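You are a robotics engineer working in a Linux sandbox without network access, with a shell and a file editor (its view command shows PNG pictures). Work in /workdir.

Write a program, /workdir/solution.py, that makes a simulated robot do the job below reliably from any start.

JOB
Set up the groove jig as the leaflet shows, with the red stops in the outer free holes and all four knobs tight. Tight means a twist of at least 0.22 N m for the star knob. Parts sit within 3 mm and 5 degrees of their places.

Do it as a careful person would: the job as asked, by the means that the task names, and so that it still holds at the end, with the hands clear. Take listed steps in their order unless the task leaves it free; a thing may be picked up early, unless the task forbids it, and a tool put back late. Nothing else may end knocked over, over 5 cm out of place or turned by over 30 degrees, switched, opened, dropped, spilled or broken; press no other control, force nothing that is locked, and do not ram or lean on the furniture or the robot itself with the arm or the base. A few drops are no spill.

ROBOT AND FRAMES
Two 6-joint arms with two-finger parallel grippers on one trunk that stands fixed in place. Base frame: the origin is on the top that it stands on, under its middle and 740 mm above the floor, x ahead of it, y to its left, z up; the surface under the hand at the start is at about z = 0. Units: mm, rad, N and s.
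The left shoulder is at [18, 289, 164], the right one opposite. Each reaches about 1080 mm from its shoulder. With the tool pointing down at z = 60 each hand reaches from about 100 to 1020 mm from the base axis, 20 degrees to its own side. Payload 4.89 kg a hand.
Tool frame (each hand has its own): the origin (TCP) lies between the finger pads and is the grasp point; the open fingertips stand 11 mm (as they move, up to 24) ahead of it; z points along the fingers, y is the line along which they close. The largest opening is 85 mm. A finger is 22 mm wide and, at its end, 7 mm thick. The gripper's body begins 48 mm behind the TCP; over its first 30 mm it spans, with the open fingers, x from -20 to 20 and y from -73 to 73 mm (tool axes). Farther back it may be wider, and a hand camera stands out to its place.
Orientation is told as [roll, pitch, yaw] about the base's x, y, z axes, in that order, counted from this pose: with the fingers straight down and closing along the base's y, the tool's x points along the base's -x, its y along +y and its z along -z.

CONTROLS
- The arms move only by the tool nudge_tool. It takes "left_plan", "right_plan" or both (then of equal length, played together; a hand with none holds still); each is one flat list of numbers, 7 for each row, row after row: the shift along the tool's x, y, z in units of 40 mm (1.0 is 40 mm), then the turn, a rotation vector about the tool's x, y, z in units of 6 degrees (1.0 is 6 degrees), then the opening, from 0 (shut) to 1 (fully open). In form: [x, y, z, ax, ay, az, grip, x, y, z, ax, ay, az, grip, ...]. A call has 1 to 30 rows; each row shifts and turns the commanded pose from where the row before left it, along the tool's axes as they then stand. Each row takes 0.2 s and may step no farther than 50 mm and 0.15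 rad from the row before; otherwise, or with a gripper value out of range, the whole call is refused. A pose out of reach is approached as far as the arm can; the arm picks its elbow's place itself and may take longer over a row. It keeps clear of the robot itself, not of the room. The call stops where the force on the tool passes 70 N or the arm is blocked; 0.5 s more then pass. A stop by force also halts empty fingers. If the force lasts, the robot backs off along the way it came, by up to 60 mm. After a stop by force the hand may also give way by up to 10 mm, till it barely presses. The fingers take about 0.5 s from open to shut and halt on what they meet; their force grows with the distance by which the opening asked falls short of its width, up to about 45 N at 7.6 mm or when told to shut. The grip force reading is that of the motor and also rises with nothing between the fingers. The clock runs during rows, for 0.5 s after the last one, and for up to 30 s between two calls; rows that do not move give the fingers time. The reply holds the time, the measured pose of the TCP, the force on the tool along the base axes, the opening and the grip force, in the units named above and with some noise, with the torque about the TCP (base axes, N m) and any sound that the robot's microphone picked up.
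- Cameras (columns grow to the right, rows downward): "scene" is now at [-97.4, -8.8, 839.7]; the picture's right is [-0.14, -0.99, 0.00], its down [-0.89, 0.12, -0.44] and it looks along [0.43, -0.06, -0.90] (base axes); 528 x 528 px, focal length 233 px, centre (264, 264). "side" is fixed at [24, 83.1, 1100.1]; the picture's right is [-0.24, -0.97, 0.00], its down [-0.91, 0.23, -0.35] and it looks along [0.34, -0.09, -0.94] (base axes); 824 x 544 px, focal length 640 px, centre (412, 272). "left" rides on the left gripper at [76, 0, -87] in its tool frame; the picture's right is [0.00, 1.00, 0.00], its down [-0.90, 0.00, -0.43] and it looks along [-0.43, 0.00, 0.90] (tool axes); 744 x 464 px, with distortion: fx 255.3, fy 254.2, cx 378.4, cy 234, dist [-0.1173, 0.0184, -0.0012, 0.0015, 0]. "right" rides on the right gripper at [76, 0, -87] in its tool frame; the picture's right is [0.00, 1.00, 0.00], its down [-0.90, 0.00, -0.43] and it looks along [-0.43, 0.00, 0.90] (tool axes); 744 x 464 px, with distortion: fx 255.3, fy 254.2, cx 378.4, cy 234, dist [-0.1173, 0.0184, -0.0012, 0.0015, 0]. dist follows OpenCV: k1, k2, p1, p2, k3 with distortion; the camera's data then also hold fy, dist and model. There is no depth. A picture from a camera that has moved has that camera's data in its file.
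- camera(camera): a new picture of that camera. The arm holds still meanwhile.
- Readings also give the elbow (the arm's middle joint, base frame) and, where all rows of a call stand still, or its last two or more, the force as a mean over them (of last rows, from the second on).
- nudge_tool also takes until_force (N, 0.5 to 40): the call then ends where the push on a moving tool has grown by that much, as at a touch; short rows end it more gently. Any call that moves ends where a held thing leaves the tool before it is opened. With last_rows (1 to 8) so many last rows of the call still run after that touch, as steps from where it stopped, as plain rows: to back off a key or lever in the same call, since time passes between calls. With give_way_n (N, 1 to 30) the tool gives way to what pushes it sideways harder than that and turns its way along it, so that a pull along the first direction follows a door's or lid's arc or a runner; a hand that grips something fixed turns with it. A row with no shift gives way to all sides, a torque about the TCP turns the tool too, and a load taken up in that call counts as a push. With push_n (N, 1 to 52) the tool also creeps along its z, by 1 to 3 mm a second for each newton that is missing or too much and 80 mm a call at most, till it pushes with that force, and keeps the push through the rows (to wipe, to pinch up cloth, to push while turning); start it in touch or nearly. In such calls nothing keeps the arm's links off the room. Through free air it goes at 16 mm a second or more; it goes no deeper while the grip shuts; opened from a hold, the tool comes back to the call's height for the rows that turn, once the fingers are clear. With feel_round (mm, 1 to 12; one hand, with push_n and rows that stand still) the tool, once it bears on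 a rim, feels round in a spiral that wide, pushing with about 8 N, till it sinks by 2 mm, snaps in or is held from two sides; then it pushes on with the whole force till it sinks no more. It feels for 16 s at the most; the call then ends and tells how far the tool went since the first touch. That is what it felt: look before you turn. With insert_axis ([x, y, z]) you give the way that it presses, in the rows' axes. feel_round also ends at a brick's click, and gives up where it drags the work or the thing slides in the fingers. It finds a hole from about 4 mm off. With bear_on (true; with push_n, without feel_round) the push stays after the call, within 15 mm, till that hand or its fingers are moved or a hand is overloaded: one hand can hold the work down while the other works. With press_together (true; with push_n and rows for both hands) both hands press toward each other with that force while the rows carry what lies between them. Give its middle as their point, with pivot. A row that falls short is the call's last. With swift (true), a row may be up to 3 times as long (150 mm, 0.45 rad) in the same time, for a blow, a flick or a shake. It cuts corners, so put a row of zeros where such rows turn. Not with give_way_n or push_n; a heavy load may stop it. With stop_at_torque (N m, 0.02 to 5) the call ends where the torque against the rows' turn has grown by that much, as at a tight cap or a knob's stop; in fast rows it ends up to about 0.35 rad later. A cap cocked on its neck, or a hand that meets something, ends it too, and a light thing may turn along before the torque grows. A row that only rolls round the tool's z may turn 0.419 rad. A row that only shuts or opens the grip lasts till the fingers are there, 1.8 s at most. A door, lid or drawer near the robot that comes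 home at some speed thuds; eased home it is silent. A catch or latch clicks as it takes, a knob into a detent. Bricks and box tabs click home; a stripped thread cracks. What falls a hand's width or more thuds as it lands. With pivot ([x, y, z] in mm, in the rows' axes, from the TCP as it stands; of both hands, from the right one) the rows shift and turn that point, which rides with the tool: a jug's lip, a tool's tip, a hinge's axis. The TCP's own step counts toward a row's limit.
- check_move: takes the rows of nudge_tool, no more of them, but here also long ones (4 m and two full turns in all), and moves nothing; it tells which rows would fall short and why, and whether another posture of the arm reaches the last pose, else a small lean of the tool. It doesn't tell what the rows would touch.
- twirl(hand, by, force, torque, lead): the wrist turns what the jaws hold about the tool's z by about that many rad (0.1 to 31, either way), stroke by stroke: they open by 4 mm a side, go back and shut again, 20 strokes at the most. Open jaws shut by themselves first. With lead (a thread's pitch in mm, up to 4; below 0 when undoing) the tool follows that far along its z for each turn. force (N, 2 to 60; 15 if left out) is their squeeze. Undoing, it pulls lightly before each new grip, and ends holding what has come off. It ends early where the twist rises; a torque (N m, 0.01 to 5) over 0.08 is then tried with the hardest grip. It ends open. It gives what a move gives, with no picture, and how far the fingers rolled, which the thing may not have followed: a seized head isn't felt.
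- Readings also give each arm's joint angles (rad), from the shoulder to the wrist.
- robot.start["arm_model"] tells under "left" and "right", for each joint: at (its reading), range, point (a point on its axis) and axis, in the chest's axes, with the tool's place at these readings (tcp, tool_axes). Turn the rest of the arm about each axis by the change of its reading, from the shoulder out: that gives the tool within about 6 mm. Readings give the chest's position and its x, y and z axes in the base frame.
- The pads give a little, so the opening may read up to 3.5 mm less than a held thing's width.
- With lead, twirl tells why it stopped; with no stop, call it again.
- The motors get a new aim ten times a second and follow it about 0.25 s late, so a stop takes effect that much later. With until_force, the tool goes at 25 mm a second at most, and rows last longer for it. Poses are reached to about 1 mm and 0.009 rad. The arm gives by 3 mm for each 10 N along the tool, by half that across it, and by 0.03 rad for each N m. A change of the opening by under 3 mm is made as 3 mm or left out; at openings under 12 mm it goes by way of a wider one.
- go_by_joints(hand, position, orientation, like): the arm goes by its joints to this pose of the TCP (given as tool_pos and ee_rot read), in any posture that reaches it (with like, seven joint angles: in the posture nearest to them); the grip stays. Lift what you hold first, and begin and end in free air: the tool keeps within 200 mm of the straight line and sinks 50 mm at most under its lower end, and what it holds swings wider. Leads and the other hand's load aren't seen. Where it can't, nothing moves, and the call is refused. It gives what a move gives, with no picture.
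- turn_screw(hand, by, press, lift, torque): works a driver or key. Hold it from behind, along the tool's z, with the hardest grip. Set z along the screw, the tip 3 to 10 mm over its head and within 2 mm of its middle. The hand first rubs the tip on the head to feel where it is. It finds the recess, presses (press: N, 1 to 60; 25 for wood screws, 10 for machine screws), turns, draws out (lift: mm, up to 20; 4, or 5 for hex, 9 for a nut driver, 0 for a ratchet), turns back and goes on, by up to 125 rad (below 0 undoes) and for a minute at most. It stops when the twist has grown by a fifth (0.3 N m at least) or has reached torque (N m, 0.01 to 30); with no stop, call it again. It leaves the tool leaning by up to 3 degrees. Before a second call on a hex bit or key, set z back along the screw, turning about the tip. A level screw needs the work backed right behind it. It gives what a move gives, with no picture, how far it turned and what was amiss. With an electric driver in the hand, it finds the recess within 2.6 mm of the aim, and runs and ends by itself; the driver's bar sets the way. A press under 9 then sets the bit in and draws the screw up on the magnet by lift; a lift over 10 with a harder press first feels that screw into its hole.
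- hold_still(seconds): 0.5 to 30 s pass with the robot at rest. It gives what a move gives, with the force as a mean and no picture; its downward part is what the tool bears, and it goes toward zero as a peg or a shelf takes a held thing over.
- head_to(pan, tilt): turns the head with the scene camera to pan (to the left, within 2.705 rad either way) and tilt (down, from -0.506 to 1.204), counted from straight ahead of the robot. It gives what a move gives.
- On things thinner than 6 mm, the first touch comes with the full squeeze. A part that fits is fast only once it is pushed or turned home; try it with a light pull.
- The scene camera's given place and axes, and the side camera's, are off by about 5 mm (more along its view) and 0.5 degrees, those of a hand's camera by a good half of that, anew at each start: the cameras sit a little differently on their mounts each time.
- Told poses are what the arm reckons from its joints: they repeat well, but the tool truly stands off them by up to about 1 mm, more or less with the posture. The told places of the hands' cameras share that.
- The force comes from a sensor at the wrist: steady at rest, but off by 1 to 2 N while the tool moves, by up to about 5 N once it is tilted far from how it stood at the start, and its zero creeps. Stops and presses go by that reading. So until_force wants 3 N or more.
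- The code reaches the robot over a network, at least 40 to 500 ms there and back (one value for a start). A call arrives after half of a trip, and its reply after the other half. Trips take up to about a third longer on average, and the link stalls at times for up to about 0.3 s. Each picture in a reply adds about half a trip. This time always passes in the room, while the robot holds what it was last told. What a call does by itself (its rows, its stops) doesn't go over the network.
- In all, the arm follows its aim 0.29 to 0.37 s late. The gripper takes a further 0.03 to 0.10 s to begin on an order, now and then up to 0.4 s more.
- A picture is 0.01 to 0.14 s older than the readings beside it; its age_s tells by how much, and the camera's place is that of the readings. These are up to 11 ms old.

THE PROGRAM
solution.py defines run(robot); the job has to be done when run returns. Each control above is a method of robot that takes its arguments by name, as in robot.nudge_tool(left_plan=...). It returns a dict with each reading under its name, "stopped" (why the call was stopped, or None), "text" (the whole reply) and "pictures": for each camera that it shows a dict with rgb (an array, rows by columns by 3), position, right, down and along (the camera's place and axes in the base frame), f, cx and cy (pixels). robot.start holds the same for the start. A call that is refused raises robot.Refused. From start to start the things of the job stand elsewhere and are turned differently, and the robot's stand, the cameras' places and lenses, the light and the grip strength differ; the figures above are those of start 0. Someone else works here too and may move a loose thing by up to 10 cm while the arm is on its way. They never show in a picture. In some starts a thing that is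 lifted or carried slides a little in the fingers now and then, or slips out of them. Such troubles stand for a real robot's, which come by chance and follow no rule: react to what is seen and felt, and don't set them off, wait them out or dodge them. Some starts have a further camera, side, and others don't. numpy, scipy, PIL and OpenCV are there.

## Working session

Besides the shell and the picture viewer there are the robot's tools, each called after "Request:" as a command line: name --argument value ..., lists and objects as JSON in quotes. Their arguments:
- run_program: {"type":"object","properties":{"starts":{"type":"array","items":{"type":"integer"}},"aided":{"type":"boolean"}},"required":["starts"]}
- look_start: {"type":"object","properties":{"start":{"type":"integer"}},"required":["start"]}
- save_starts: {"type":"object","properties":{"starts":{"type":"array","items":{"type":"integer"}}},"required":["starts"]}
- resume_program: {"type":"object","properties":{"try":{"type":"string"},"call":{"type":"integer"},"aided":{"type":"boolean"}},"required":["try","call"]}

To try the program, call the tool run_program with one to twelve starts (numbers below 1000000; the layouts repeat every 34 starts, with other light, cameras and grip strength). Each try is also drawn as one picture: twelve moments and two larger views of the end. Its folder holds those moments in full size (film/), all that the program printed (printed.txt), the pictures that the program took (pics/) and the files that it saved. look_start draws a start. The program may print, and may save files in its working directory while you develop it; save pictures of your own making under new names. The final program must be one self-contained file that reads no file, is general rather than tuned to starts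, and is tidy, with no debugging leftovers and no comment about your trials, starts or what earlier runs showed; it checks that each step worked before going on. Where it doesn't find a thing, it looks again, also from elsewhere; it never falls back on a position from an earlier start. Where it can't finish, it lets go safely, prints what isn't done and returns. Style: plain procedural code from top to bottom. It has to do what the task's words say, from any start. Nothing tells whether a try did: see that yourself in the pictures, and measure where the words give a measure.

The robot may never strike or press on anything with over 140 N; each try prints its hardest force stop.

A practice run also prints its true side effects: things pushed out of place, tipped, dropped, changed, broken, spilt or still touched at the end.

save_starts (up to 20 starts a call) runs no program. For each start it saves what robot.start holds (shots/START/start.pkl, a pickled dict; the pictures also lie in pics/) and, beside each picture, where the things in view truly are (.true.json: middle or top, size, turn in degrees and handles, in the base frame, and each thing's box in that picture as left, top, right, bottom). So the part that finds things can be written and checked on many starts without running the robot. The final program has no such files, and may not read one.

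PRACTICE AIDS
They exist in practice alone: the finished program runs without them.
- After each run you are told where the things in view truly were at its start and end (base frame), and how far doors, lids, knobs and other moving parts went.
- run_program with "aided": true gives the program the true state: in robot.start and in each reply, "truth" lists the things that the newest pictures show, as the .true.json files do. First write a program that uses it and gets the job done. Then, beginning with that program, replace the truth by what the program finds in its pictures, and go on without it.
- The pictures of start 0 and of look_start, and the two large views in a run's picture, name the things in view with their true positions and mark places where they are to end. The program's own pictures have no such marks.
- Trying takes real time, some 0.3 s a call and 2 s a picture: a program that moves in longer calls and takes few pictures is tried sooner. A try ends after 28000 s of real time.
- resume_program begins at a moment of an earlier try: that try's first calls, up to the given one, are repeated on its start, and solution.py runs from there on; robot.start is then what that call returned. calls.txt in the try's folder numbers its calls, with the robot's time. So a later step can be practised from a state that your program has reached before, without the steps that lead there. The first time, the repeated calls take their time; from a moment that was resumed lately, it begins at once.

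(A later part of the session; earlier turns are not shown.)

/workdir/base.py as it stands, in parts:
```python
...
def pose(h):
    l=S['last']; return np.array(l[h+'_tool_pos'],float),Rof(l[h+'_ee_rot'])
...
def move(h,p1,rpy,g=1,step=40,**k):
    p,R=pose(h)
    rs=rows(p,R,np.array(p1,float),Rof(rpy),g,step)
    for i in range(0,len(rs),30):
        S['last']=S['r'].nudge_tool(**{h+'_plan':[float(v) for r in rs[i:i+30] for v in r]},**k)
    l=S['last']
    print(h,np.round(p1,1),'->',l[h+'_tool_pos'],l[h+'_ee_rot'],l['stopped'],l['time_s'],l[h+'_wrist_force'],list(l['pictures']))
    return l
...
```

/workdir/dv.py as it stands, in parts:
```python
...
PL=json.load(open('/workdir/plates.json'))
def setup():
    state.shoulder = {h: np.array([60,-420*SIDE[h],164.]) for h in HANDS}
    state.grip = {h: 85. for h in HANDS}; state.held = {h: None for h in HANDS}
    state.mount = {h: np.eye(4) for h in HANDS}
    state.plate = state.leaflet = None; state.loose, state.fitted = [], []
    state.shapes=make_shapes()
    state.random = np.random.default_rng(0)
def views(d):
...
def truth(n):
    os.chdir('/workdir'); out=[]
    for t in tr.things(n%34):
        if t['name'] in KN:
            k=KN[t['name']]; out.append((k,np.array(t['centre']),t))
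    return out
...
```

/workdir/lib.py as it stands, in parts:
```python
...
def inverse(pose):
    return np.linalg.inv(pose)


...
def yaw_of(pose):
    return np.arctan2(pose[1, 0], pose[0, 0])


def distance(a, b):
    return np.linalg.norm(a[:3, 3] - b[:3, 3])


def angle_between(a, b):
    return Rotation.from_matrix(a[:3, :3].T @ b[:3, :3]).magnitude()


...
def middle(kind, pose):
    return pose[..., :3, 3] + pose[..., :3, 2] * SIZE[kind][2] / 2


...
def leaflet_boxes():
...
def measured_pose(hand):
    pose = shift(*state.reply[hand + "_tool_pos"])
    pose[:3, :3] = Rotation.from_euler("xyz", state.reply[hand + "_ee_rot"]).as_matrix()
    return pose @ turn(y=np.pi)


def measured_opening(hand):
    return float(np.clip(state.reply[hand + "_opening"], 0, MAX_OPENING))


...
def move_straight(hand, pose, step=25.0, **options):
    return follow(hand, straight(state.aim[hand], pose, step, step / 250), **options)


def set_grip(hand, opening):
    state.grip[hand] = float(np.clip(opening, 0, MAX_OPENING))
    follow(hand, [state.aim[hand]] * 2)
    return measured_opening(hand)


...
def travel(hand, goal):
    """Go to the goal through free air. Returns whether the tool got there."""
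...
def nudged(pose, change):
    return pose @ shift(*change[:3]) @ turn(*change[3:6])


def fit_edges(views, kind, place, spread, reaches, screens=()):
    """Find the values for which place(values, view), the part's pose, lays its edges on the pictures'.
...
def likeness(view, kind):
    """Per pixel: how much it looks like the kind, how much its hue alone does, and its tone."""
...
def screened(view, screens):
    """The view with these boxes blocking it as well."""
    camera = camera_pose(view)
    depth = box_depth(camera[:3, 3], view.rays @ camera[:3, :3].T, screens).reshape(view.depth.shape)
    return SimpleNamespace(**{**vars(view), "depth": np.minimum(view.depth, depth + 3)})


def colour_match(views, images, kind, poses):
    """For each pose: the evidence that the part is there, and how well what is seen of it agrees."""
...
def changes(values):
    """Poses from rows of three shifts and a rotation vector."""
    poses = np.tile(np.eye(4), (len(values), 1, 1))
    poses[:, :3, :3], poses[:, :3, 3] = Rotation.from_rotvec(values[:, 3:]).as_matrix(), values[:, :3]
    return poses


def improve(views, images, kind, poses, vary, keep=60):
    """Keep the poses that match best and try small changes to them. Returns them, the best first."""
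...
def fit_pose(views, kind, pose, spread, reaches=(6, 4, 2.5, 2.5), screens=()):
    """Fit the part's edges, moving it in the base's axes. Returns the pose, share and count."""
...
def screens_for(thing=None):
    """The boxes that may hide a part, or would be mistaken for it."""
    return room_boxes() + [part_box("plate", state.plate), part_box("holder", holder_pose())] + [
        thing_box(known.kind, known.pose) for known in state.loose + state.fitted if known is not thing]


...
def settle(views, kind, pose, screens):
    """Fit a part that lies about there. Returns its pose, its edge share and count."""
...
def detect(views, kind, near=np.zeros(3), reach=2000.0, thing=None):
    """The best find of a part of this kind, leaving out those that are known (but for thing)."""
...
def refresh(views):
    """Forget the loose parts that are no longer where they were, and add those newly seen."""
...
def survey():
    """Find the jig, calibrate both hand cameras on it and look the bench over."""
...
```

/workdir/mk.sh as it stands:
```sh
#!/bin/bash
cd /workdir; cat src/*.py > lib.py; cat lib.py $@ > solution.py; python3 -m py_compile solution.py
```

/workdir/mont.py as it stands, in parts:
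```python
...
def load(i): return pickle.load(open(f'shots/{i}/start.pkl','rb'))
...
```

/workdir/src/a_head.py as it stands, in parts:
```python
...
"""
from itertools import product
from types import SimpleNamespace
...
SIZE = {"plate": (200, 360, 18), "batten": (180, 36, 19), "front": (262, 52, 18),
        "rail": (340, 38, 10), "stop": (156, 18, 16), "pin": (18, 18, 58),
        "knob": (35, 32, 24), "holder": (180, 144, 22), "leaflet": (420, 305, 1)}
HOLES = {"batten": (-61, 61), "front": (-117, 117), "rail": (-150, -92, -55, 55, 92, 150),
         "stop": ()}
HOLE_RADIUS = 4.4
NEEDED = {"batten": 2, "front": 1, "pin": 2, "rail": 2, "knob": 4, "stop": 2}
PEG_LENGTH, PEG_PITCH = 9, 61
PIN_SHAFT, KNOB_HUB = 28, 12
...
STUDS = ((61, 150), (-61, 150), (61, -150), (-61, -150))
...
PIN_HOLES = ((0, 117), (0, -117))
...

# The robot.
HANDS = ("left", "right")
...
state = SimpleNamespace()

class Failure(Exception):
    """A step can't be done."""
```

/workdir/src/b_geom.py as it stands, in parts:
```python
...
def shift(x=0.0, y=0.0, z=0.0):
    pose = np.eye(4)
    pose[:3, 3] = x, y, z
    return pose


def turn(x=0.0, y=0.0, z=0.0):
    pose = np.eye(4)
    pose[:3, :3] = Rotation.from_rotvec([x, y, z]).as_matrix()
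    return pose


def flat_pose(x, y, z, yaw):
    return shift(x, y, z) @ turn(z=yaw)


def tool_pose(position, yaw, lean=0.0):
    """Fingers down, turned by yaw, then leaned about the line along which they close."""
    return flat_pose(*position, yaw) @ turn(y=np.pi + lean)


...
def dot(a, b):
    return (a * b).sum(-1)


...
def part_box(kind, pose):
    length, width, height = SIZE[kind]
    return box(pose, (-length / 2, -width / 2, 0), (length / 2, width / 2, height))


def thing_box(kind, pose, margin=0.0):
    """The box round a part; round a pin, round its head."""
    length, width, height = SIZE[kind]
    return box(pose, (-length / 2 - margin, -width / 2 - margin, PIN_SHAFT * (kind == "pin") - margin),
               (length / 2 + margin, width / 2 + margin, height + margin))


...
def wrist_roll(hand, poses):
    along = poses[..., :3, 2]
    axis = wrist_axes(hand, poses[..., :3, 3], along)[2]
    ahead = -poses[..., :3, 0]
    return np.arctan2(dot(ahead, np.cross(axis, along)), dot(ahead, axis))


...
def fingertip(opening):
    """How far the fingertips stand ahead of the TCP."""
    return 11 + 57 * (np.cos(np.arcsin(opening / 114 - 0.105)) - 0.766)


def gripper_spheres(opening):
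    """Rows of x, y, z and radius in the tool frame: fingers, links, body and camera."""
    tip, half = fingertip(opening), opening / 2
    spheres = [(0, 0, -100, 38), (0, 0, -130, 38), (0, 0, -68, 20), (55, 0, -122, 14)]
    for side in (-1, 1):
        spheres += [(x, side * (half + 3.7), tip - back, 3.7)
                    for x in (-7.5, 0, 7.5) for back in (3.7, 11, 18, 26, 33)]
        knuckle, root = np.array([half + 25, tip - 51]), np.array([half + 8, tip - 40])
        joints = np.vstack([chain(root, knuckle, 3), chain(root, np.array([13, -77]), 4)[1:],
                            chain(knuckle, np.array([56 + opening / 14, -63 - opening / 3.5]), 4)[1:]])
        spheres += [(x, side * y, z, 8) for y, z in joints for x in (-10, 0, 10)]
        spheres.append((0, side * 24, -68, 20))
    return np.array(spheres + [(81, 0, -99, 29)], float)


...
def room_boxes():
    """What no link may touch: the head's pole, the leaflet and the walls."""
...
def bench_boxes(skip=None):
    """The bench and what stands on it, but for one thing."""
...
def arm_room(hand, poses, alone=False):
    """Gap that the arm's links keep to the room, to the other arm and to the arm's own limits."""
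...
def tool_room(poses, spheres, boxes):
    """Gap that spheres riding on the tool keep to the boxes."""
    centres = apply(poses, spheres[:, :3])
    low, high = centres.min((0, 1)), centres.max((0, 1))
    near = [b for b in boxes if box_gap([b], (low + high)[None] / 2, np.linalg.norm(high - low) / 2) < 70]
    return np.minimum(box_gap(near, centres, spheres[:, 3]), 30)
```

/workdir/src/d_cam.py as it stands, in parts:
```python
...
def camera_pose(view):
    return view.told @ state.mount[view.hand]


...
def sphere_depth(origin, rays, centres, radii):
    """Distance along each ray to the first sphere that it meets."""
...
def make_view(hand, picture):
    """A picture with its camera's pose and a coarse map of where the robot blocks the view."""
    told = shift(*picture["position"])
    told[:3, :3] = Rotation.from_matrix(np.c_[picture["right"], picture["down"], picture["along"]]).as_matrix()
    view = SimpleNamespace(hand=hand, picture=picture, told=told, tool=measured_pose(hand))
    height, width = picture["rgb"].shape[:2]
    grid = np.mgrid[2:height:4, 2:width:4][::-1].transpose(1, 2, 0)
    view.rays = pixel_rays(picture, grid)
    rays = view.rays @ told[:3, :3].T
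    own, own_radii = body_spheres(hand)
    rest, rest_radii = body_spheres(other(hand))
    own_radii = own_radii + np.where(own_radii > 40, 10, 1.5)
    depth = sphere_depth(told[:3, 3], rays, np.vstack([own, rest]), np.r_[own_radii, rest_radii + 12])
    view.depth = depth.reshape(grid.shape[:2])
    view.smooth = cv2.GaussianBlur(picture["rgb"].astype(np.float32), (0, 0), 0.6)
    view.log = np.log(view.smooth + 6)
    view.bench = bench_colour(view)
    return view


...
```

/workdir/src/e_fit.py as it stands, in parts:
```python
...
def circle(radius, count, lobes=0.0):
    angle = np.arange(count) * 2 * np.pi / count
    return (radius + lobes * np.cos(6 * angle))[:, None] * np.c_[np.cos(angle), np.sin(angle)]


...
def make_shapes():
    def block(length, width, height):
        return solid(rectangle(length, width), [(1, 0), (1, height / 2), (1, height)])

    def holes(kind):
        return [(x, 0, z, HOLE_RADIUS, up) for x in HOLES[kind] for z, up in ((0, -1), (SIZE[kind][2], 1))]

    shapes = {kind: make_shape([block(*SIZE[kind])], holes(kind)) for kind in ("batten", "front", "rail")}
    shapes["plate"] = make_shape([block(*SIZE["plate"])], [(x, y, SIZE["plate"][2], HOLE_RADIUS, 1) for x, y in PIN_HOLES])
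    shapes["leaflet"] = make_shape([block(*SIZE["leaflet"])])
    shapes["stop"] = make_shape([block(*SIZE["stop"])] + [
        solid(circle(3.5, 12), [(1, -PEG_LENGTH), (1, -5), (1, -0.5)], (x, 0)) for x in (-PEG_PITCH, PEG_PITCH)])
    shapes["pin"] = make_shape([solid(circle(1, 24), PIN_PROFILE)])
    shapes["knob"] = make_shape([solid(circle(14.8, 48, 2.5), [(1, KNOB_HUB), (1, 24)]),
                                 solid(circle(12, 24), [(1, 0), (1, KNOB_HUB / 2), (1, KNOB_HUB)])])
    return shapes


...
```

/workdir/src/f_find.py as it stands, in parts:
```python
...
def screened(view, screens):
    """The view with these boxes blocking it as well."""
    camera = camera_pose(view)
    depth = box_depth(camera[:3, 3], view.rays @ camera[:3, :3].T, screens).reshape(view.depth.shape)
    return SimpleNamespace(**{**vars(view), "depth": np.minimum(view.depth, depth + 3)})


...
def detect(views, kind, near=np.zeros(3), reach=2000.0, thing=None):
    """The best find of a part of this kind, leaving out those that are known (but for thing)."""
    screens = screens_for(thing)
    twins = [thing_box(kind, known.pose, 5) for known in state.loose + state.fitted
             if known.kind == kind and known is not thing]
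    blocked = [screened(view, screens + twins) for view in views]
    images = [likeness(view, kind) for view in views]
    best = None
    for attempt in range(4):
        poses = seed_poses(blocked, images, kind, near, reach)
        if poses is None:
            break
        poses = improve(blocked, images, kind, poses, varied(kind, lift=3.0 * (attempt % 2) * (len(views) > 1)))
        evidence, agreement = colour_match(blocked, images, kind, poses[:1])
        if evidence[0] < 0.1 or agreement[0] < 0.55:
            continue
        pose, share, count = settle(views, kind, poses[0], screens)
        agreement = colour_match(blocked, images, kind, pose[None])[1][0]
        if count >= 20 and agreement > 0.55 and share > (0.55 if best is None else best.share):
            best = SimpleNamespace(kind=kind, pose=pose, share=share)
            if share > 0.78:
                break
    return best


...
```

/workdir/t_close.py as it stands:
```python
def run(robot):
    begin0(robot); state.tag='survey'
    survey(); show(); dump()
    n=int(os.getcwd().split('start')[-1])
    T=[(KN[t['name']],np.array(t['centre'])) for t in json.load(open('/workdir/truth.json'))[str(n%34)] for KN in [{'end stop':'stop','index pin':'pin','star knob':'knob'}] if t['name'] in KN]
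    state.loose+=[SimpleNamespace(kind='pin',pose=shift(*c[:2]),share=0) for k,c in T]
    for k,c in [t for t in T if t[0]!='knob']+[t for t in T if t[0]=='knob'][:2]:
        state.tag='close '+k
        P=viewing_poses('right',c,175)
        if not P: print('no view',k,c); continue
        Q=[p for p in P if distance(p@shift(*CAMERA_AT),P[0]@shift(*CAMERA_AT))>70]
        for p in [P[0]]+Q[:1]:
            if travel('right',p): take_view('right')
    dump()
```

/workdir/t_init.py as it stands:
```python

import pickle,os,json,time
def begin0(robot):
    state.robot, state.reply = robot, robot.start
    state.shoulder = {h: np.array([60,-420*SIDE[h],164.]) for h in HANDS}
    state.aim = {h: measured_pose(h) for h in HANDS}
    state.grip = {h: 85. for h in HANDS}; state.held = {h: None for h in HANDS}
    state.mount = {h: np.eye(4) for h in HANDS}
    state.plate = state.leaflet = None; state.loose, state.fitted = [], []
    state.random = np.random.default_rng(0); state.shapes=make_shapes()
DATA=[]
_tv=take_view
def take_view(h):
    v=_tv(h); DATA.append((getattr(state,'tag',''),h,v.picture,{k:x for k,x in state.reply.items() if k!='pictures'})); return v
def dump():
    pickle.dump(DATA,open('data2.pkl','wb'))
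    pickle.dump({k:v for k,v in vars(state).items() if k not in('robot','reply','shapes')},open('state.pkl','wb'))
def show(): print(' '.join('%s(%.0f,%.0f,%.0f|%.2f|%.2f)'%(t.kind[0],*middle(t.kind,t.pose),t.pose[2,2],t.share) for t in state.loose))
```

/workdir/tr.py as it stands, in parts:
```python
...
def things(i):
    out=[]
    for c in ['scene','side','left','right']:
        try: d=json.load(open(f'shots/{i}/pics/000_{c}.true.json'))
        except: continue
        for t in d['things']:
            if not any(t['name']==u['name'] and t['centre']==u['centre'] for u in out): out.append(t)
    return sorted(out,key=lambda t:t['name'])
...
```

View /workdir/pics/a.png

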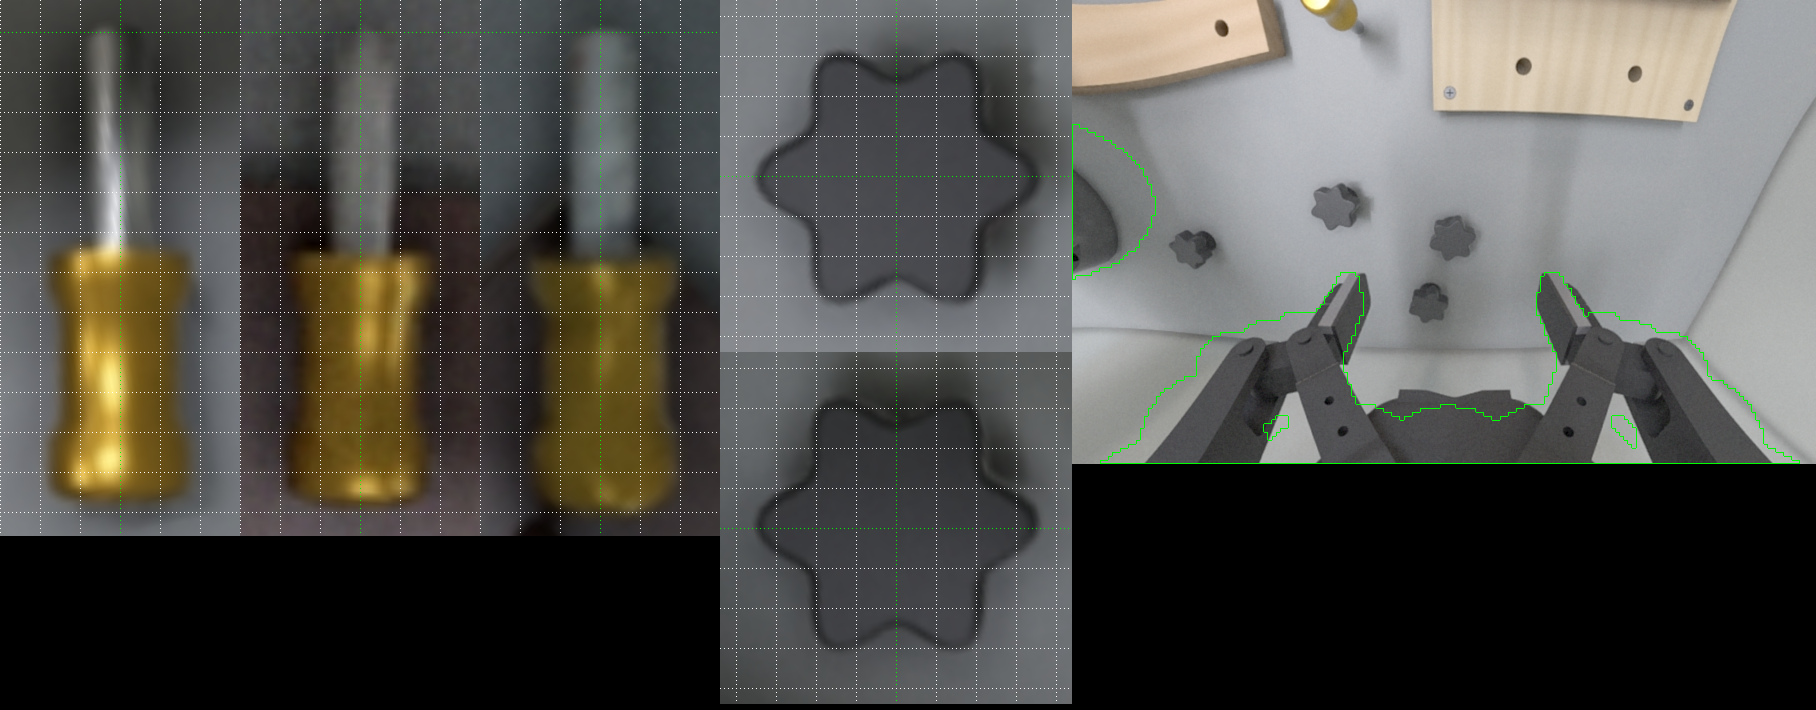

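```bash
cd /workdir && python3 - <<'E'
import re
p='/workdir/src/a_head.py'; s=open(p).read()
s=re.sub(r"PIN_PROFILE = .*\n","PIN_PROFILE = ((3, 0), (4, 1), (4, 14), (4, 27.9), (9, 28), (9, 32), (7.4, 36), (7.2, 42), (7.5, 47),\n               (8.8, 52), (8.8, 56), (7.5, 58))\n",s)
open(p,'w').write(s)
p='/workdir/src/e_fit.py'; s=open(p).read()
s=s.replace("circle(14.8, 48, 2.5)","circle(15.0, 48, 2.5)")
open(p,'w').write(s)
p='/workdir/src/b_geom.py'; s=open(p).read()
s=s.replace("""(0, 0, -68, 20), (55, 0, -122, 14)]
""","""(0, 0, -68, 20), (55, 0, -122, 14)]
    spheres += [(x, y, -54, 7) for x in (-9, 9) for y in (-11, 0, 11)]
""")
open(p,'w').write(s)
p='/workdir/src/d_cam.py'; s=open(p).read()
s=s.replace("""    rays = view.rays @ told[:3, :3].T
""","""    camera = camera_pose(view)
""").replace("sphere_depth(told[:3, 3], rays, np.vstack([own, rest]), np.r_[own_radii, rest_radii + 12])","sphere_depth(camera[:3, 3], view.rays @ camera[:3, :3].T, np.vstack([own, rest]),\n                         np.r_[own_radii, rest_radii + 12])")
open(p,'w').write(s)
p='/workdir/src/f_find.py'; s=open(p).read()
s=s.replace("""share > (0.55 if best is None else best.share):""","""share > (LEAST_SHARE[kind] if best is None else best.share):""")
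s=s.replace("best = SimpleNamespace(kind=kind, pose=pose, share=share)","best = Thing(kind, pose, share)")
open(p,'w').write(s)
p='/workdir/src/a_head.py'; s=open(p).read()
s=s.replace('''from itertools''','''from dataclasses import dataclass
from itertools''')
s=s.replace('''class Failure(Exception):''','''@dataclass(eq=False)
class Thing:
    """A part, with the share of its edges that were seen and, when held, its pose in the tool's frame."""
    kind: str
    pose: np.ndarray
    share: float = 1.0
    in_hand: np.ndarray = None


class Failure(Exception):''')
s=s.replace('''NEEDED =''','''LEAST_SHARE = {"batten": 0.6, "front": 0.62, "pin": 0.4, "rail": 0.55, "knob": 0.55, "stop": 0.45}
NEEDED =''')
open(p,'w').write(s)
E
cat > src/h_grasp.py <<'E'


# ---------------------------------------------------------------- choosing a grasp

def make_grasps(kind):
    """Ways to hold a part: tool poses in its frame, the width between the pads, and a cost."""
    length, width, height = SIZE[kind]
    leans, depths = np.radians(np.arange(-60, 61, 10)), (12, 9, 7, 5, 3, 1, -1, -3)
    if kind in HOLES:
        sides = range(4) if kind in ("batten", "stop") else (0,)
        offsets = (0, 14, -14, 27, -27, 45, -45, 62, -62)
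        frames = [(shift(offset, 0, height / 2) @ turn(x=side * np.pi / 2) @ turn(z=flip), (width, height)[side % 2],
                   abs(offset * np.cos(flip) + 27 * (kind == "front")) / 60)
                  for side, flip, offset in product(sides, (0, np.pi), offsets)]
    elif kind == "pin":
        leans = np.radians(np.arange(-90, 91, 10))
        frames = [(shift(z=43) @ turn(z=k * np.pi / 8), width, 0) for k in range(16)]
    else:
        frames = [(shift(z=18) @ turn(z=k * np.pi / 3), width, 0) for k in range(6)]
    holds = np.array([tool_pose((0, 0, 0), 0, lean) @ shift(z=depth) for lean, depth in product(leans, depths)])
    shallow = np.tile((12 - np.array(depths)) / 20, len(leans))
    return SimpleNamespace(
        poses=np.concatenate([frame @ holds @ shift(z=-fingertip(across)) for frame, across, _ in frames]),
        widths=np.repeat([across for _, across, _ in frames], len(holds)),
        costs=np.concatenate([cost + shallow for _, _, cost in frames]))


def tilt(poses):
    return np.arccos(np.clip(-poses[..., 2, 2], -1, 1))


def finger_clearance(kind, pose, tools, widths):
    """How far the fingertips' corners stay above the underside of the part's body."""
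    centre, half = thing_box(kind, pose)
    lowest = centre[2, 3] - np.abs(centre[2, :3]) @ half if kind != "pin" or pose[2, 2] < 0.7 else pose[2, 3] + PIN_SHAFT
    if kind in HOLES:
        along = dot(tools[:, :3, 3] - centre[:3, 3], centre[:3, 0])
        lowest = lowest + abs(centre[2, 0]) * half[0] + along * centre[2, 0]
    tips = tools[:, 2, 3] + tools[:, 2, 2] * fingertip(widths)
    return tips - 11 * np.abs(tools[:, 2, 0]) - (widths / 2 + 12) * np.abs(tools[:, 2, 1]) - lowest


def approach_room(hand, tools, width, gap, rise, boxes):
    """The room that the hand has on its way down to these poses, with its fingers open by gap a side."""
    spheres = gripper_spheres(width + 2 * gap)
    room = tool_room(shift(z=3.5) @ tools, gripper_spheres(width), boxes)
    for height in (3.5, 16, 30):
        room = np.minimum(room, tool_room(shift(z=height) @ tools, spheres, boxes))
    for height in (0, rise):
        room = np.minimum(room, arm_room(hand, shift(z=height) @ tools, alone=True) - 4)
    return room


def tightness(room):
    return np.where(room < 1.2, np.inf, np.maximum(4.5 - room, 0) / 3)


def placing_costs(hand, kind, tools, width, skip=None):
    boxes = room_boxes() + bench_boxes(skip)
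    return tightness(approach_room(hand, tools, width, RELEASE_GAP, HOVER[kind] + 10, boxes)) + (
        0.06 * wrist_roll(hand, tools) ** 2)


def plan_picks(hand, thing, goals=None, upright=False):
    """Grasps with which the hand can pick the thing up and set it down at one of the goals, best first."""
    kind, grasps = thing.kind, state.grasps[thing.kind]
    tools = thing.pose @ grasps.poses
    costs = grasps.costs + 2 * tilt(tools) ** 2 + 0.04 * wrist_roll(hand, tools) ** 2
    usable = (finger_clearance(kind, thing.pose, tools, grasps.widths) > 1.4) & (tilt(tools) < 1.1)
    if goals is not None:
        placed = goals[0] @ grasps.poses
        costs = costs + 2 * tilt(placed) ** 2
        usable &= (finger_clearance(kind, goals[0], placed, grasps.widths) > 1.4) & (
            tilt(placed) < (0.05 if upright else 1.1))
    order = np.flatnonzero(usable)
    order = order[arm_room(hand, tools[order], alone=True) > 5] if len(order) else order
    order = order[np.argsort(costs[order])]
    boxes = room_boxes() + bench_boxes(thing) + [part_box(kind, thing.pose)] * (kind in HOLES)
    picks = []
    for first in range(0, len(order), 60):
        if picks and costs[order[first]] > min(pick.cost for pick in picks) + 0.3:
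            break
        for width in set(grasps.widths[order[first:first + 60]]):
            batch = np.array([i for i in order[first:first + 60] if grasps.widths[i] == width])
            options = [tightness(approach_room(hand, tools[batch], width, gap, PICK_RISE, boxes)) + extra
                       for gap, extra in PICK_GAPS]
            total = costs[batch] + np.min(options, 0)
            if goals is not None and np.isfinite(total).any():
                placed = (goals[:, None] @ grasps.poses[batch]).reshape(-1, 4, 4)
                total = total + placing_costs(hand, kind, placed, width, thing).reshape(len(goals), -1).min(0)
            picks += [SimpleNamespace(hand=hand, grasp=grasps.poses[i], width=width, gap=PICK_GAPS[choice][0], cost=cost)
                      for i, choice, cost in zip(batch, np.argmin(options, 0), total) if np.isfinite(cost)]
    return sorted(picks, key=lambda pick: pick.cost)


def alike(kind, pose):
    """The pose, and those in which the part does just as well."""
    count = 2 if kind in HOLES else 12
    return np.array([pose @ turn(z=2 * np.pi * k / count) for k in range(count)])
E
python3 - <<'E'
p='/workdir/src/a_head.py'; s=open(p).read()
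s=s.replace('''# The robot.''','''# Handling: the fingers' gap a side (with a cost) and how far above its place a part is lined up.
PICK_GAPS, RELEASE_GAP, PICK_RISE = ((10, 0.0), (5, 0.3)), 4, 55
HOVER = {"batten": 47, "front": 27, "pin": 35, "rail": 28, "knob": 18, "stop": 24}

# The robot.''')
open(p,'w').write(s)
p='/workdir/dv.py'; s=open(p).read()
s=s.replace("    state.shapes=make_shapes()\n","    state.shapes=make_shapes(); state.grasps=GR\n").replace("def setup():","GR={k:make_grasps(k) for k in NEEDED}\ndef setup():")
open(p,'w').write(s)
E
cat > src/j_job.py <<'E'


# ---------------------------------------------------------------- the job

def job_steps():
    """The leaflet's steps in their order: each part's kind and its place on the plate."""
    plate, batten, front, rail = (SIZE[kind][2] for kind in ("plate", "batten", "front", "rail"))
    across = np.pi / 2
    return ([("batten", flat_pose(0, y, plate, 0)) for y in (150, -150)]
            + [("front", flat_pose(0, 0, plate, across))]
            + [("pin", flat_pose(x, y, plate + front - PIN_SHAFT, 0)) for x, y in PIN_HOLES]
            + [("rail", flat_pose(x, 0, plate + batten, across)) for x in (61, -61)]
            + [("knob", flat_pose(x, y, plate + batten + rail, 0)) for x, y in STUDS]
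            + [("stop", flat_pose(0, y, plate + batten + rail, 0)) for y in (92, -92)])
E
./mk.sh t_init.py t_close.py
cat > sim.py <<'E'
from dv import *
import time,sys
def layout(n):
    setup(); state.plate=shift(*PL[str(n)]); T=tr.things(n)
    lf=[t for t in T if t['name']=='leaflet'][0]; state.leaflet=flat_pose(*lf['centre'][:2],0,np.radians(lf['yaw']+90))
    for k,c,t in truth(n):
        y=np.radians(t['yaw']+90*(k in('batten','stop')))
        P=flat_pose(c[0],c[1],round(c[2]-SIZE[k][2]/2) if k!='batten' else 0,y)
        if k=='stop':
            P=flat_pose(c[0],c[1],c[2]-4,y)
            if n==4 and c[2]<20: P=flat_pose(c[0],c[1],16,y)@turn(x=np.pi)
            if c[2]<10: P=flat_pose(c[0],c[1],9,y)@turn(x=np.pi/2)@shift(z=-3.5)
        if k=='pin' and c[2]!=29: P=flat_pose(*c,y+np.pi/2)@turn(y=np.pi/2)@shift(z=-29)
        state.loose.append(Thing(k,P))
    if n==28: state.loose.append(Thing('pin',shift(68,-317)))
    if n==7: state.loose.append(Thing('pin',shift(313,-506)))
if __name__=='__main__':
  for n in range(34):
    layout(n); out=[]; t0=time.time()
    for k,P in job_steps():
        goals=alike(k,state.plate@P); best=[]
        for t in [t for t in state.loose if t.kind==k]:
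            for h in HANDS: best+=[(p.cost,h,t,p) for p in plan_picks(h,t,goals,k=='knob')[:1]]
        if not best:
            ts=[t for t in state.loose if t.kind==k]
            if ts: t=ts[0]; state.loose.remove(t); out.append('%s:NONE(%s)'%(k[0],''.join(h[0] for h in HANDS if plan_picks(h,t))))
        else:
            c,h,t,p=min(best,key=lambda b:b[0]); state.loose.remove(t); a=np.degrees(tilt(t.pose@p.grasp))
            out.append('%s%s%.1f%s'%(k[0],h[0].upper(),c,'/%d'%round(a) if a>3 else ''))
        state.fitted.append(Thing(k,state.plate@P))
    print(n,' '.join(out),round(time.time()-t0))
E
python3 sim.py
```

```text
0 b:NONE() b:NONE() f:NONE() pR0.0 pR0.3/10 rL1.4 rL1.4 kL0.0 kR0.0 kR0.0 s:NONE() s:NONE() 9
1 b:NONE() b:NONE() f:NONE() pR0.0 pL0.7/20 rL1.4 rL1.4 kR0.0 kR0.0 kR0.0 kR0.0 s:NONE() s:NONE() 9
2 b:NONE() b:NONE() f:NONE() pL0.0 p:NONE() rL1.4 rL1.4 kL0.0 kL0.0 k:NONE(l) k:NONE(l) s:NONE() s:NONE() 9
3 b:NONE() b:NONE() f:NONE() pR0.0 pR0.0 rL1.4 rL1.6 kL0.0 kL0.8 k:NONE(lr) k:NONE(l) s:NONE() s:NONE() 9
4 b:NONE() b:NONE() f:NONE() pL0.0 pR0.0 rL1.4 rL1.4 kR0.0 kR0.0 kR0.0 k:NONE(r) s:NONE() s:NONE() 9
5 b:NONE() b:NONE() f:NONE() pL0.0 pR0.0 rL1.4 rL1.4 kR0.0 kR0.0 k:NONE(lr) k:NONE(lr) s:NONE() s:NONE() 7
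6 b:NONE() b:NONE() f:NONE() pL0.0 pR0.3/10 rL1.4 rL1.4 kR0.0 kR0.0 kL0.7 k:NONE(lr) s:NONE() s:NONE() 9
7 b:NONE() b:NONE() f:NONE() pR0.0 pR0.0 rL1.4 rL1.4 kR0.0 kR0.0 k:NONE(lr) k:NONE(lr) s:NONE() s:NONE() 9
8 b:NONE() b:NONE() f:NONE() pR0.0 pR0.3/10 rL1.4 rL1.7 kR0.0 kR0.0 k:NONE(r) k:NONE(lr) s:NONE() s:NONE() 10
9 b:NONE() b:NONE() f:NONE() pL0.0 pL0.0 rL1.4 rL1.4 kL0.0 kR0.0 kR0.0 k:NONE(lr) s:NONE() s:NONE() 12
10 b:NONE() b:NONE() f:NONE() pR0.0 pR0.3/10 rL1.4 rL1.4 kR0.0 kR0.0 k:NONE(lr) k:NONE(lr) s:NONE() s:NONE() 10
11 b:NONE() b:NONE() f:NONE() pR0.0 pL0.0 rL1.4 rL1.4 kL0.0 k:NONE(lr) k:NONE(r) k:NONE(lr) s:NONE() s:NONE() 12
12 b:NONE() b:NONE() f:NONE() pR0.0 pR0.0 rL1.4 rL1.4 kR0.0 k:NONE(lr) k:NONE(lr) k:NONE(lr) s:NONE() s:NONE() 10
13 b:NONE() b:NONE() f:NONE() pR0.0 pR0.0 rL1.4 rL1.4 kR0.0 kR0.0 kR1.9 k:NONE(lr) s:NONE() s:NONE() 9
14 b:NONE() b:NONE() f:NONE() pR0.0 pL0.0 rL1.4 rL1.4 kL0.0 kR0.0 k:NONE(lr) k:NONE(lr) s:NONE() s:NONE() 8
15 b:NONE() b:NONE() f:NONE() pL0.3/10 p:NONE(lr) rL1.4 rL1.4 kL0.0 kL0.0 k:NONE(l) k:NONE(lr) s:NONE() s:NONE() 10
16 b:NONE() b:NONE() f:NONE() pR0.0 pR0.0 rL1.4 rL1.4 kR0.0 kR0.0 kL0.0 k:NONE(lr) s:NONE() s:NONE() 10
17 b:NONE() b:NONE() f:NONE() pR0.0 pR0.0 rL1.4 rL1.4 kR0.0 kR0.0 kR0.0 kR0.5 s:NONE() s:NONE() 11
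18 b:NONE() b:NONE() f:NONE() pR0.0 pR0.0 rL1.4 rL1.4 k:NONE(lr) k:NONE(lr) k:NONE(lr) k:NONE(lr) s:NONE() s:NONE() 13
19 b:NONE() b:NONE() f:NONE() pL0.0 pL0.3/10 rL1.4 rR1.4 kL0.0 kR0.0 kR0.0 k:NONE(l) s:NONE() s:NONE() 10
20 b:NONE() b:NONE() f:NONE() pL0.0 pR0.0 rL1.4 rL1.4 kR0.0 kR0.6 k:NONE(lr) k:NONE(lr) s:NONE() s:NONE() 11
21 b:NONE() b:NONE() f:NONE() pR0.3/10 pR0.3/10 rL1.4 rL1.4 kR0.0 k:NONE(lr) k:NONE(lr) k:NONE(lr) s:NONE() s:NONE() 11
22 b:NONE() b:NONE() f:NONE() pR0.0 pR0.0 rL1.4 rL1.4 kR0.0 kR0.4 k:NONE(lr) k:NONE(lr) s:NONE() s:NONE() 11
23 b:NONE() b:NONE() f:NONE() pL0.0 pR0.0 rL1.4 rR1.7 k:NONE(lr) k:NONE(lr) k:NONE(l) k:NONE(lr) s:NONE() s:NONE() 11
24 b:NONE() b:NONE() f:NONE() pR0.0 pR0.0 rL1.4 rL1.4 kR0.0 kR0.0 kR0.0 k:NONE(r) s:NONE() s:NONE() 9
25 b:NONE() b:NONE() f:NONE() pL0.0 pR0.0 rL1.4 rR1.5 kR0.0 kR0.0 kL0.0 kR0.0 s:NONE() s:NONE() 14
26 b:NONE() b:NONE() f:NONE() pR0.0 pR0.0 rL1.4 rL1.4 kR0.0 kR0.0 k:NONE() k:NONE(r) s:NONE() s:NONE() 10
27 b:NONE() b:NONE() f:NONE() pR0.0 pR0.0 rL1.4 rL1.4 kL0.0 kR0.1 k:NONE(lr) k:NONE(l) s:NONE() s:NONE() 9
28 b:NONE() b:NONE() f:NONE() pL0.3/10 p:NONE() rR1.5 rL2.4 kR0.0 kL0.0 k:NONE(lr) k:NONE(lr) s:NONE() s:NONE() 10
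29 b:NONE() b:NONE() f:NONE() pR0.0 pR0.3/10 rL1.4 rR1.5 kL0.0 kR0.0 kR0.0 kR0.0 s:NONE() s:NONE() 11
30 b:NONE() b:NONE() f:NONE() pL0.0 pR0.0 rL1.4 rL1.4 kR0.0 kR0.0 kL0.0 kR0.0 s:NONE() s:NONE() 13
31 b:NONE() b:NONE() f:NONE() pL0.0 pL0.6/20 rL1.4 rL1.4 kL0.0 kL1.6 k:NONE(lr) k:NONE(lr) s:NONE() s:NONE() 12
32 b:NONE() b:NONE() f:NONE() pR0.0 pR0.0 rL1.4 rL1.4 kR0.0 kR0.5 k:NONE(lr) k:NONE(r) s:NONE() s:NONE() 10
33 b:NONE() b:NONE() f:NONE() pL0.0 pR0.0 rL1.4 rR1.4 kL0.0 kL0.0 kR0.0 kR0.0 s:NONE() s:NONE() 12
```

```bash
cd /workdir && python3 - <<'E'
p='/workdir/src/h_grasp.py'; s=open(p).read()
s=s.replace('''def approach_room(hand, tools, width, gap, rise, boxes):
    """The room that the hand has on its way down to these poses, with its fingers open by gap a side."""
    spheres = gripper_spheres(width + 2 * gap)
    room = tool_room(shift(z=3.5) @ tools, gripper_spheres(width), boxes)
    for height in (3.5, 16, 30):
        room = np.minimum(room, tool_room(shift(z=height) @ tools, spheres, boxes))
''','''def approach_room(hand, tools, width, gap, rise, boxes, part=()):
    """The room that the hand has on its way down to these poses, with its fingers open by gap a side."""
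    spheres = gripper_spheres(width + 2 * gap)
    room = tool_room(shift(z=3.5) @ tools, gripper_spheres(width), boxes)
    for height in (3.5, 16, 30):
        room = np.minimum(room, tool_room(shift(z=height) @ tools, spheres, [*boxes, *part]))
''')
s=s.replace('''    boxes = room_boxes() + bench_boxes(thing) + [part_box(kind, thing.pose)] * (kind in HOLES)
''','''    boxes, part = room_boxes() + bench_boxes(thing), [part_box(kind, thing.pose)] * (kind in HOLES)
''').replace("PICK_RISE, boxes)) + extra","PICK_RISE, boxes, part)) + extra")
open(p,'w').write(s)
s=open('sim.py').read()
s=s.replace("for n in range(34):","for n in (map(int,sys.argv[1:]) if sys.argv[1:] else range(34)):")
s=s.replace("out.append('%s:NONE(%s)'%(k[0],''.join(h[0] for h in HANDS if plan_picks(h,t))))","out.append('%s:NO(%s)'%(k[0],','.join('%s%d'%(h[0],np.degrees(tilt(t.pose@p.grasp))) for h in HANDS for p in plan_picks(h,t)[:1]) or middle(k,t.pose).round()))")
s=s.replace("out.append('%s%s%.1f%s'%(k[0],h[0].upper(),c,'/%d'%round(a) if a>3 else ''))","(a>3 or c>.7) and out.append('%s%s%.1f%s'%(k[0],h[0].upper(),c,'/%d'%round(a) if a>3 else ''))")
open('sim.py','w').write(s)
E
./mk.sh t_init.py t_close.py; python3 sim.py $(seq 0 16) > o1.txt & cd /workdir; sleep 1; python3 sim.py $(seq 17 33) > o2.txt; wait; cat o1.txt o2.txt
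```

```text
0 pR0.3/10 sR0.8 sR0.8 6
1 bL0.6/10 pL0.7/20 sR0.8 sR0.8 7
2 p:NO([ 187. -344.    9.]) k:NO(l20) k:NO(l20) sR0.8 s:NO(l9,r9) 5
3 rL0.8 kL0.8 k:NO(l20,r9) k:NO(l30) sL0.8 sR0.8 6
4 k:NO(r9) sR0.8 s:NO(l0,r9) 6
5 bL2.0/20 fL0.7/10 k:NO(l30,r9) k:NO(l30,r20) sL0.8 sR0.8 5
6 pR0.3/10 k:NO(l10,r30) sL0.8 sR0.8 6
7 fL0.7/10 k:NO(l19,r19) k:NO(l40,r20) sL0.8 sR0.8 5
8 pR0.3/10 rL1.0 k:NO(r10) k:NO(l9,r19) sR0.8 sR0.8 6
9 k:NO(l20,r9) sL0.8 sR0.8 6
10 pR0.3/10 k:NO(l20,r9) k:NO(l30,r9) sL0.8 sR0.8 6
11 k:NO(l20,r30) k:NO(r9) k:NO(l20,r9) sL0.8 sR1.1 5
12 fL0.6/10 k:NO(l10,r20) k:NO(l9,r19) k:NO(l40,r9) sL0.8 sR0.8 5
13 kR1.9 k:NO(l40,r39) sR0.8 sR0.8 5
14 bL0.7/10 k:NO(l40,r20) k:NO(l30,r9) sR0.8 sR0.9 5
15 pL0.3/10 p:NO(l0,r0) rL0.8 k:NO(l9) k:NO(l9,r20) sL0.8 sR0.8 4
16 bL0.6/10 k:NO(l40,r9) sR0.8 sR0.8 5
17 bR0.5/10 bL1.8/20 sR0.8 sR1.1 7
18 k:NO(l20,r30) k:NO(l40,r9) k:NO(l9,r9) k:NO(l19,r29) sL0.8 sR0.8 5
19 bL3.0/20 pL0.3/10 rR0.7/10 k:NO(l30) sL0.8 sR0.8 7
20 k:NO(l20,r20) k:NO(l9,r9) sL0.8 sR0.8 6
21 bR1.3 pR0.3/10 pR0.3/10 k:NO(l30,r9) k:NO(l30,r39) k:NO(l40,r9) sL0.8 sR0.8 7
22 k:NO(l9,r19) k:NO(l40,r20) sL0.8 s:NO(l0,r0) 5
23 rL0.7/10 k:NO(l9,r9) k:NO(l20,r20) k:NO(l20) k:NO(l9,r9) sL0.8 sR0.8 5
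24 bL0.5/10 k:NO(r20) sL0.8 sR0.8 6
25 sL0.8 sR0.8 7
26 bR0.9/10 k:NO([ 125. -577.   12.]) k:NO(r9) sR0.8 sR0.8 6
27 bR0.5/10 k:NO(l20,r20) k:NO(l49) sL0.8 sR0.8 4
28 pL0.3/10 p:NO([ 439. -198.   27.]) rL1.5 k:NO(l19,r19) k:NO(l40,r9) sR0.8 sR0.8 5
29 pR0.3/10 sL0.8 sR0.8 6
30 sL0.8 sR0.8 7
31 bR0.7 pL0.6/20 kL1.6 k:NO(l19,r30) k:NO(l20,r29) sL0.8 sR0.8 6
32 k:NO(l20,r30) k:NO(r9) sR0.8 sR0.8 5
33 sL0.8 sR0.8 8
```

```bash
cd /workdir
cat > src/i_handle.py <<'E'


# ---------------------------------------------------------------- picking up and setting down

def relocate(thing, view):
    """Find a loose part again in a new picture. Returns whether it is still thereabouts."""
    kind, screens = thing.kind, screens_for(thing)
    pose, share, count = settle([view], kind, thing.pose, screens)
    agreement = colour_match([screened(view, screens)], [likeness(view, kind)], kind, pose[None])[1][0]
    found = Thing(kind, pose, share) if count >= 20 and agreement > 0.55 else None
    if found is None or share < 0.7:
        afresh = detect([view], kind, middle(kind, thing.pose), 220, thing)
        found = afresh if afresh and (found is None or afresh.share > share + 0.03) else found
    if found is None or found.share < LEAST_SHARE[kind]:
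        state.loose.remove(thing)
        return False
    thing.pose, thing.share = found.pose, found.share
    return True


def nearest_alike(kind, pose, wanted):
    """The same part, named so that its frame is closest to the wanted one."""
    count = {"pin": 360, "knob": 6}.get(kind, 2)
    spins = np.zeros((count, 6))
    spins[:, 5] = np.arange(count) * 2 * np.pi / count
    poses = pose @ changes(spins)
    return poses[np.einsum("ij,nij->n", wanted[:3, :3], poses[:, :3, :3]).argmax()]


def holds(hand, width):
    return width - 5 < measured_opening(hand) < width + 4


def pick_up(thing, pick):
    """Go to the part, look at it once more, grasp it and lift it. Returns whether it is held."""
    hand, planned = pick.hand, thing.pose
    set_grip(hand, pick.width + 2 * pick.gap)
    if not travel(hand, shift(z=PICK_RISE) @ planned @ pick.grasp):
        return False
    view = take_view(hand)
    found = relocate(thing, view)
    refresh([view])
    if not found or thing not in state.loose:
        return False
    thing.pose = nearest_alike(thing.kind, thing.pose, planned)
    tool = thing.pose @ pick.grasp
    log('pick', thing.kind, hand, round(thing.share, 2), (thing.pose - planned)[:3, 3].round(1), round(angle_between(thing.pose, planned), 3), 'tilt', round(float(tilt(tool)), 2))
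    if distance(thing.pose, planned) > 8 or angle_between(thing.pose, planned) > 0.15 or approach_room(
            hand, tool[None], pick.width, pick.gap, PICK_RISE, room_boxes() + bench_boxes(thing))[0] < 0:
        return False
    move_straight(hand, shift(z=PICK_RISE - 8) @ tool)
    stopped = move_straight(hand, tool, step=4, until_force=10)
    if not stopped:
        set_grip(hand, 0)
    log('  grasp', stopped, measured_opening(hand), (measured_pose(hand) - tool)[:3, 3].round(1), state.reply[hand + '_wrist_force'])
    if stopped or not holds(hand, pick.width):
        set_grip(hand, pick.width + 2 * pick.gap)
        move_straight(hand, shift(z=PICK_RISE) @ tool)
        return False
    state.loose.remove(thing)
    state.held[hand] = thing
    thing.in_hand = inverse(measured_pose(hand)) @ thing.pose
    thing.in_hand[1, 3] -= middle(thing.kind, thing.in_hand)[1]
    move_straight(hand, shift(z=PICK_RISE) @ tool, step=10)
    return True


def measure_held(hand, view):
    """Find how the held part lies in the fingers. Returns the share of its edges that were seen."""
    held = state.held[hand]
    kind = held.kind

    def fit(in_hand):
        def place(values, _=None):
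            return view.tool @ nudged(np.eye(4), values) @ in_hand

        spin = 0.03 if kind == "knob" else 0.01
        values, share, count = fit_edges([view], kind, place, (2, 1, 2, 0.01, 0.04, spin), (8, 5, 3, 2.5))
        return share * (count >= 15), nudged(np.eye(4), values) @ in_hand

    def vary(poses, scale):
        values = state.random.normal(size=(len(poses), 6)) * (6, 0, 4, 0, 0.1, 0) * scale
        return view.tool @ changes(values) @ inverse(view.tool) @ poses

    fits = [fit(held.in_hand)]
    if fits[0][0] < 0.75:
        poses = vary(np.tile(view.tool @ held.in_hand, (800, 1, 1)), 2.0)
        poses = improve([view], [likeness(view, kind)], kind, poses, vary)
        fits += [fit(inverse(view.tool) @ pose) for pose in poses[:40:5]]
    share, in_hand = max(fits, key=lambda found: found[0] + 0.05 * (found is fits[0]))
    d = in_hand @ inverse(held.in_hand); log('  held', round(share, 2), round(fits[0][0], 2), d[:3, 3].round(2), Rotation.from_matrix(d[:3, :3]).as_rotvec().round(3))
    if share > 0.35:
        held.in_hand = in_hand
    return share


def plate_seen(view):
    """Where this picture shows the plate, which takes out the arm's small error in this posture."""
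    held = state.held[view.hand]
    screens = leaflet_boxes() + [thing_box(thing.kind, thing.pose, 2) for thing in state.loose + state.fitted]
    if held:
        screens.append(thing_box(held.kind, view.tool @ held.in_hand, 2))
    pose, share, count = fit_pose([view], "plate", state.plate, (0.7, 0.7, 0.4, 0, 0, 0.002), (3, 2.5, 2), screens)
    log('  plate', round(share, 2), count, (pose - state.plate)[:3, 3].round(2), round(1e3 * (yaw_of(pose) - yaw_of(state.plate)), 1))
    return pose if count >= 20 and share > 0.5 else state.plate


def line_up(hand, place):
    """Hover with the held part just over its place on the plate. Returns the tool's pose when seated."""
    held = state.held[hand]
    kind, up = held.kind, shift(z=HOVER[held.kind])
    places = alike(kind, place)
    tools = state.plate @ places @ inverse(held.in_hand)
    costs = placing_costs(hand, kind, tools, measured_opening(hand)) + 0.05 * np.abs(
        wrist_roll(hand, tools) - wrist_roll(hand, state.aim[hand]))
    for index in np.argsort(costs)[:3]:
        if travel(hand, shift(z=6) @ up @ tools[index]):
            break
    else:
        return None
    for _ in range(3):
        view = take_view(hand)
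        measure_held(hand, view)
        tool = plate_seen(view) @ places[index] @ inverse(held.in_hand)
        close = distance(view.tool, up @ tool) < 9 and angle_between(view.tool, tool) < 0.02
        move_straight(hand, up @ tool, step=10)
        if close:
            break
    return tool


def wrench(hand):
    return np.r_[state.reply[hand + "_wrist_force"], state.reply[hand + "_wrist_torque"]]


def let_go(hand):
    width = measured_opening(hand)
    set_grip(hand, width + 2 * RELEASE_GAP + 2)
    state.held[hand] = None
    move_straight(hand, shift(z=PICK_RISE) @ state.aim[hand], step=12)
E
cat >> t_init.py <<'E'
def log(*a): print(*a)
CALLS=[0]
class Counting:
    def __init__(s,r): s.r=r; s.Refused=r.Refused; s.start=r.start
    def __getattr__(s,n):
        f=getattr(s.r,n)
        def g(*a,**k):
            CALLS[0]+=1; return f(*a,**k)
        return g
def checkpoint(name):
    pickle.dump((CALLS[0],{k:v for k,v in vars(state).items() if k not in('robot','reply','shapes','grasps')},{k:x for k,x in state.reply.items() if k!='pictures'}),open('cp_%03d.pkl'%CALLS[0],'wb')); log('#',CALLS[0],name,'t=%.0f'%state.reply['time_s'])
def restore(robot):
    begin0(robot); state.robot=Counting(robot); state.grasps={k:make_grasps(k) for k in NEEDED}
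    if robot.start.get('time_s',9)<1: return False
    CALLS[0],s,rep=pickle.load(open(open('/workdir/resume.txt').read().strip(),'rb')); vars(state).update(s); state.reply=rep
    return True
E
python3 - <<'E'
s=open('/workdir/t_init.py').read()
s=s.replace("('robot','reply','shapes')","('robot','reply','shapes','grasps')")
open('/workdir/t_init.py','w').write(s)
E
cat > t_mech.py <<'E'
def run(robot):
    np.set_printoptions(suppress=True)
    if not restore(robot): survey()
    try:
      for k,P in job_steps()[len(state.fitted):]:
        checkpoint(k); state.tag=k
        goals=alike(k,state.plate@P)
        for a in range(3):
            best=[(p.cost,t,p) for t in state.loose if t.kind==k for h in HANDS for p in plan_picks(h,t,goals,k=='knob')[:1]]
            if not best: log('no pick'); return
            _,t,p=min(best,key=lambda b:b[0])
            if pick_up(t,p): break
        else: return
        h=p.hand; tool=line_up(h,P)
        if tool is None: log('no line up'); return
        e=inverse(tool)@measured_pose(h); log('  hover',e[:3,3].round(2),Rotation.from_matrix(e[:3,:3]).as_rotvec().round(3),wrench(h))
        if k=='knob': checkpoint('at knob'); return
        st=move_straight(h,shift(z=-3)@tool,step=2.5,until_force=8)
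        log('  down',st,(measured_pose(h)-tool)[:3,3].round(1),wrench(h))
        if measured_pose(h)[2,3]-tool[2,3]>2: take_view(h); return
        let_go(h); v=take_view(h); pl=plate_seen(v); G=nearest_alike(k,state.plate@P,state.plate@P)
        pose,sh,n=fit_pose([v],k,pl@P,(2,2,1,.005,.005,.01),screens=screens_for()); e=inverse(pl@P)@pose
        log('  seated',round(sh,2),n,e[:3,3].round(2),Rotation.from_matrix(e[:3,:3]).as_rotvec().round(3))
        t.pose=state.plate@P; state.fitted.append(t)
    finally: dump()
E
./mk.sh t_init.py t_mech.py
```

```text
(no output)
```

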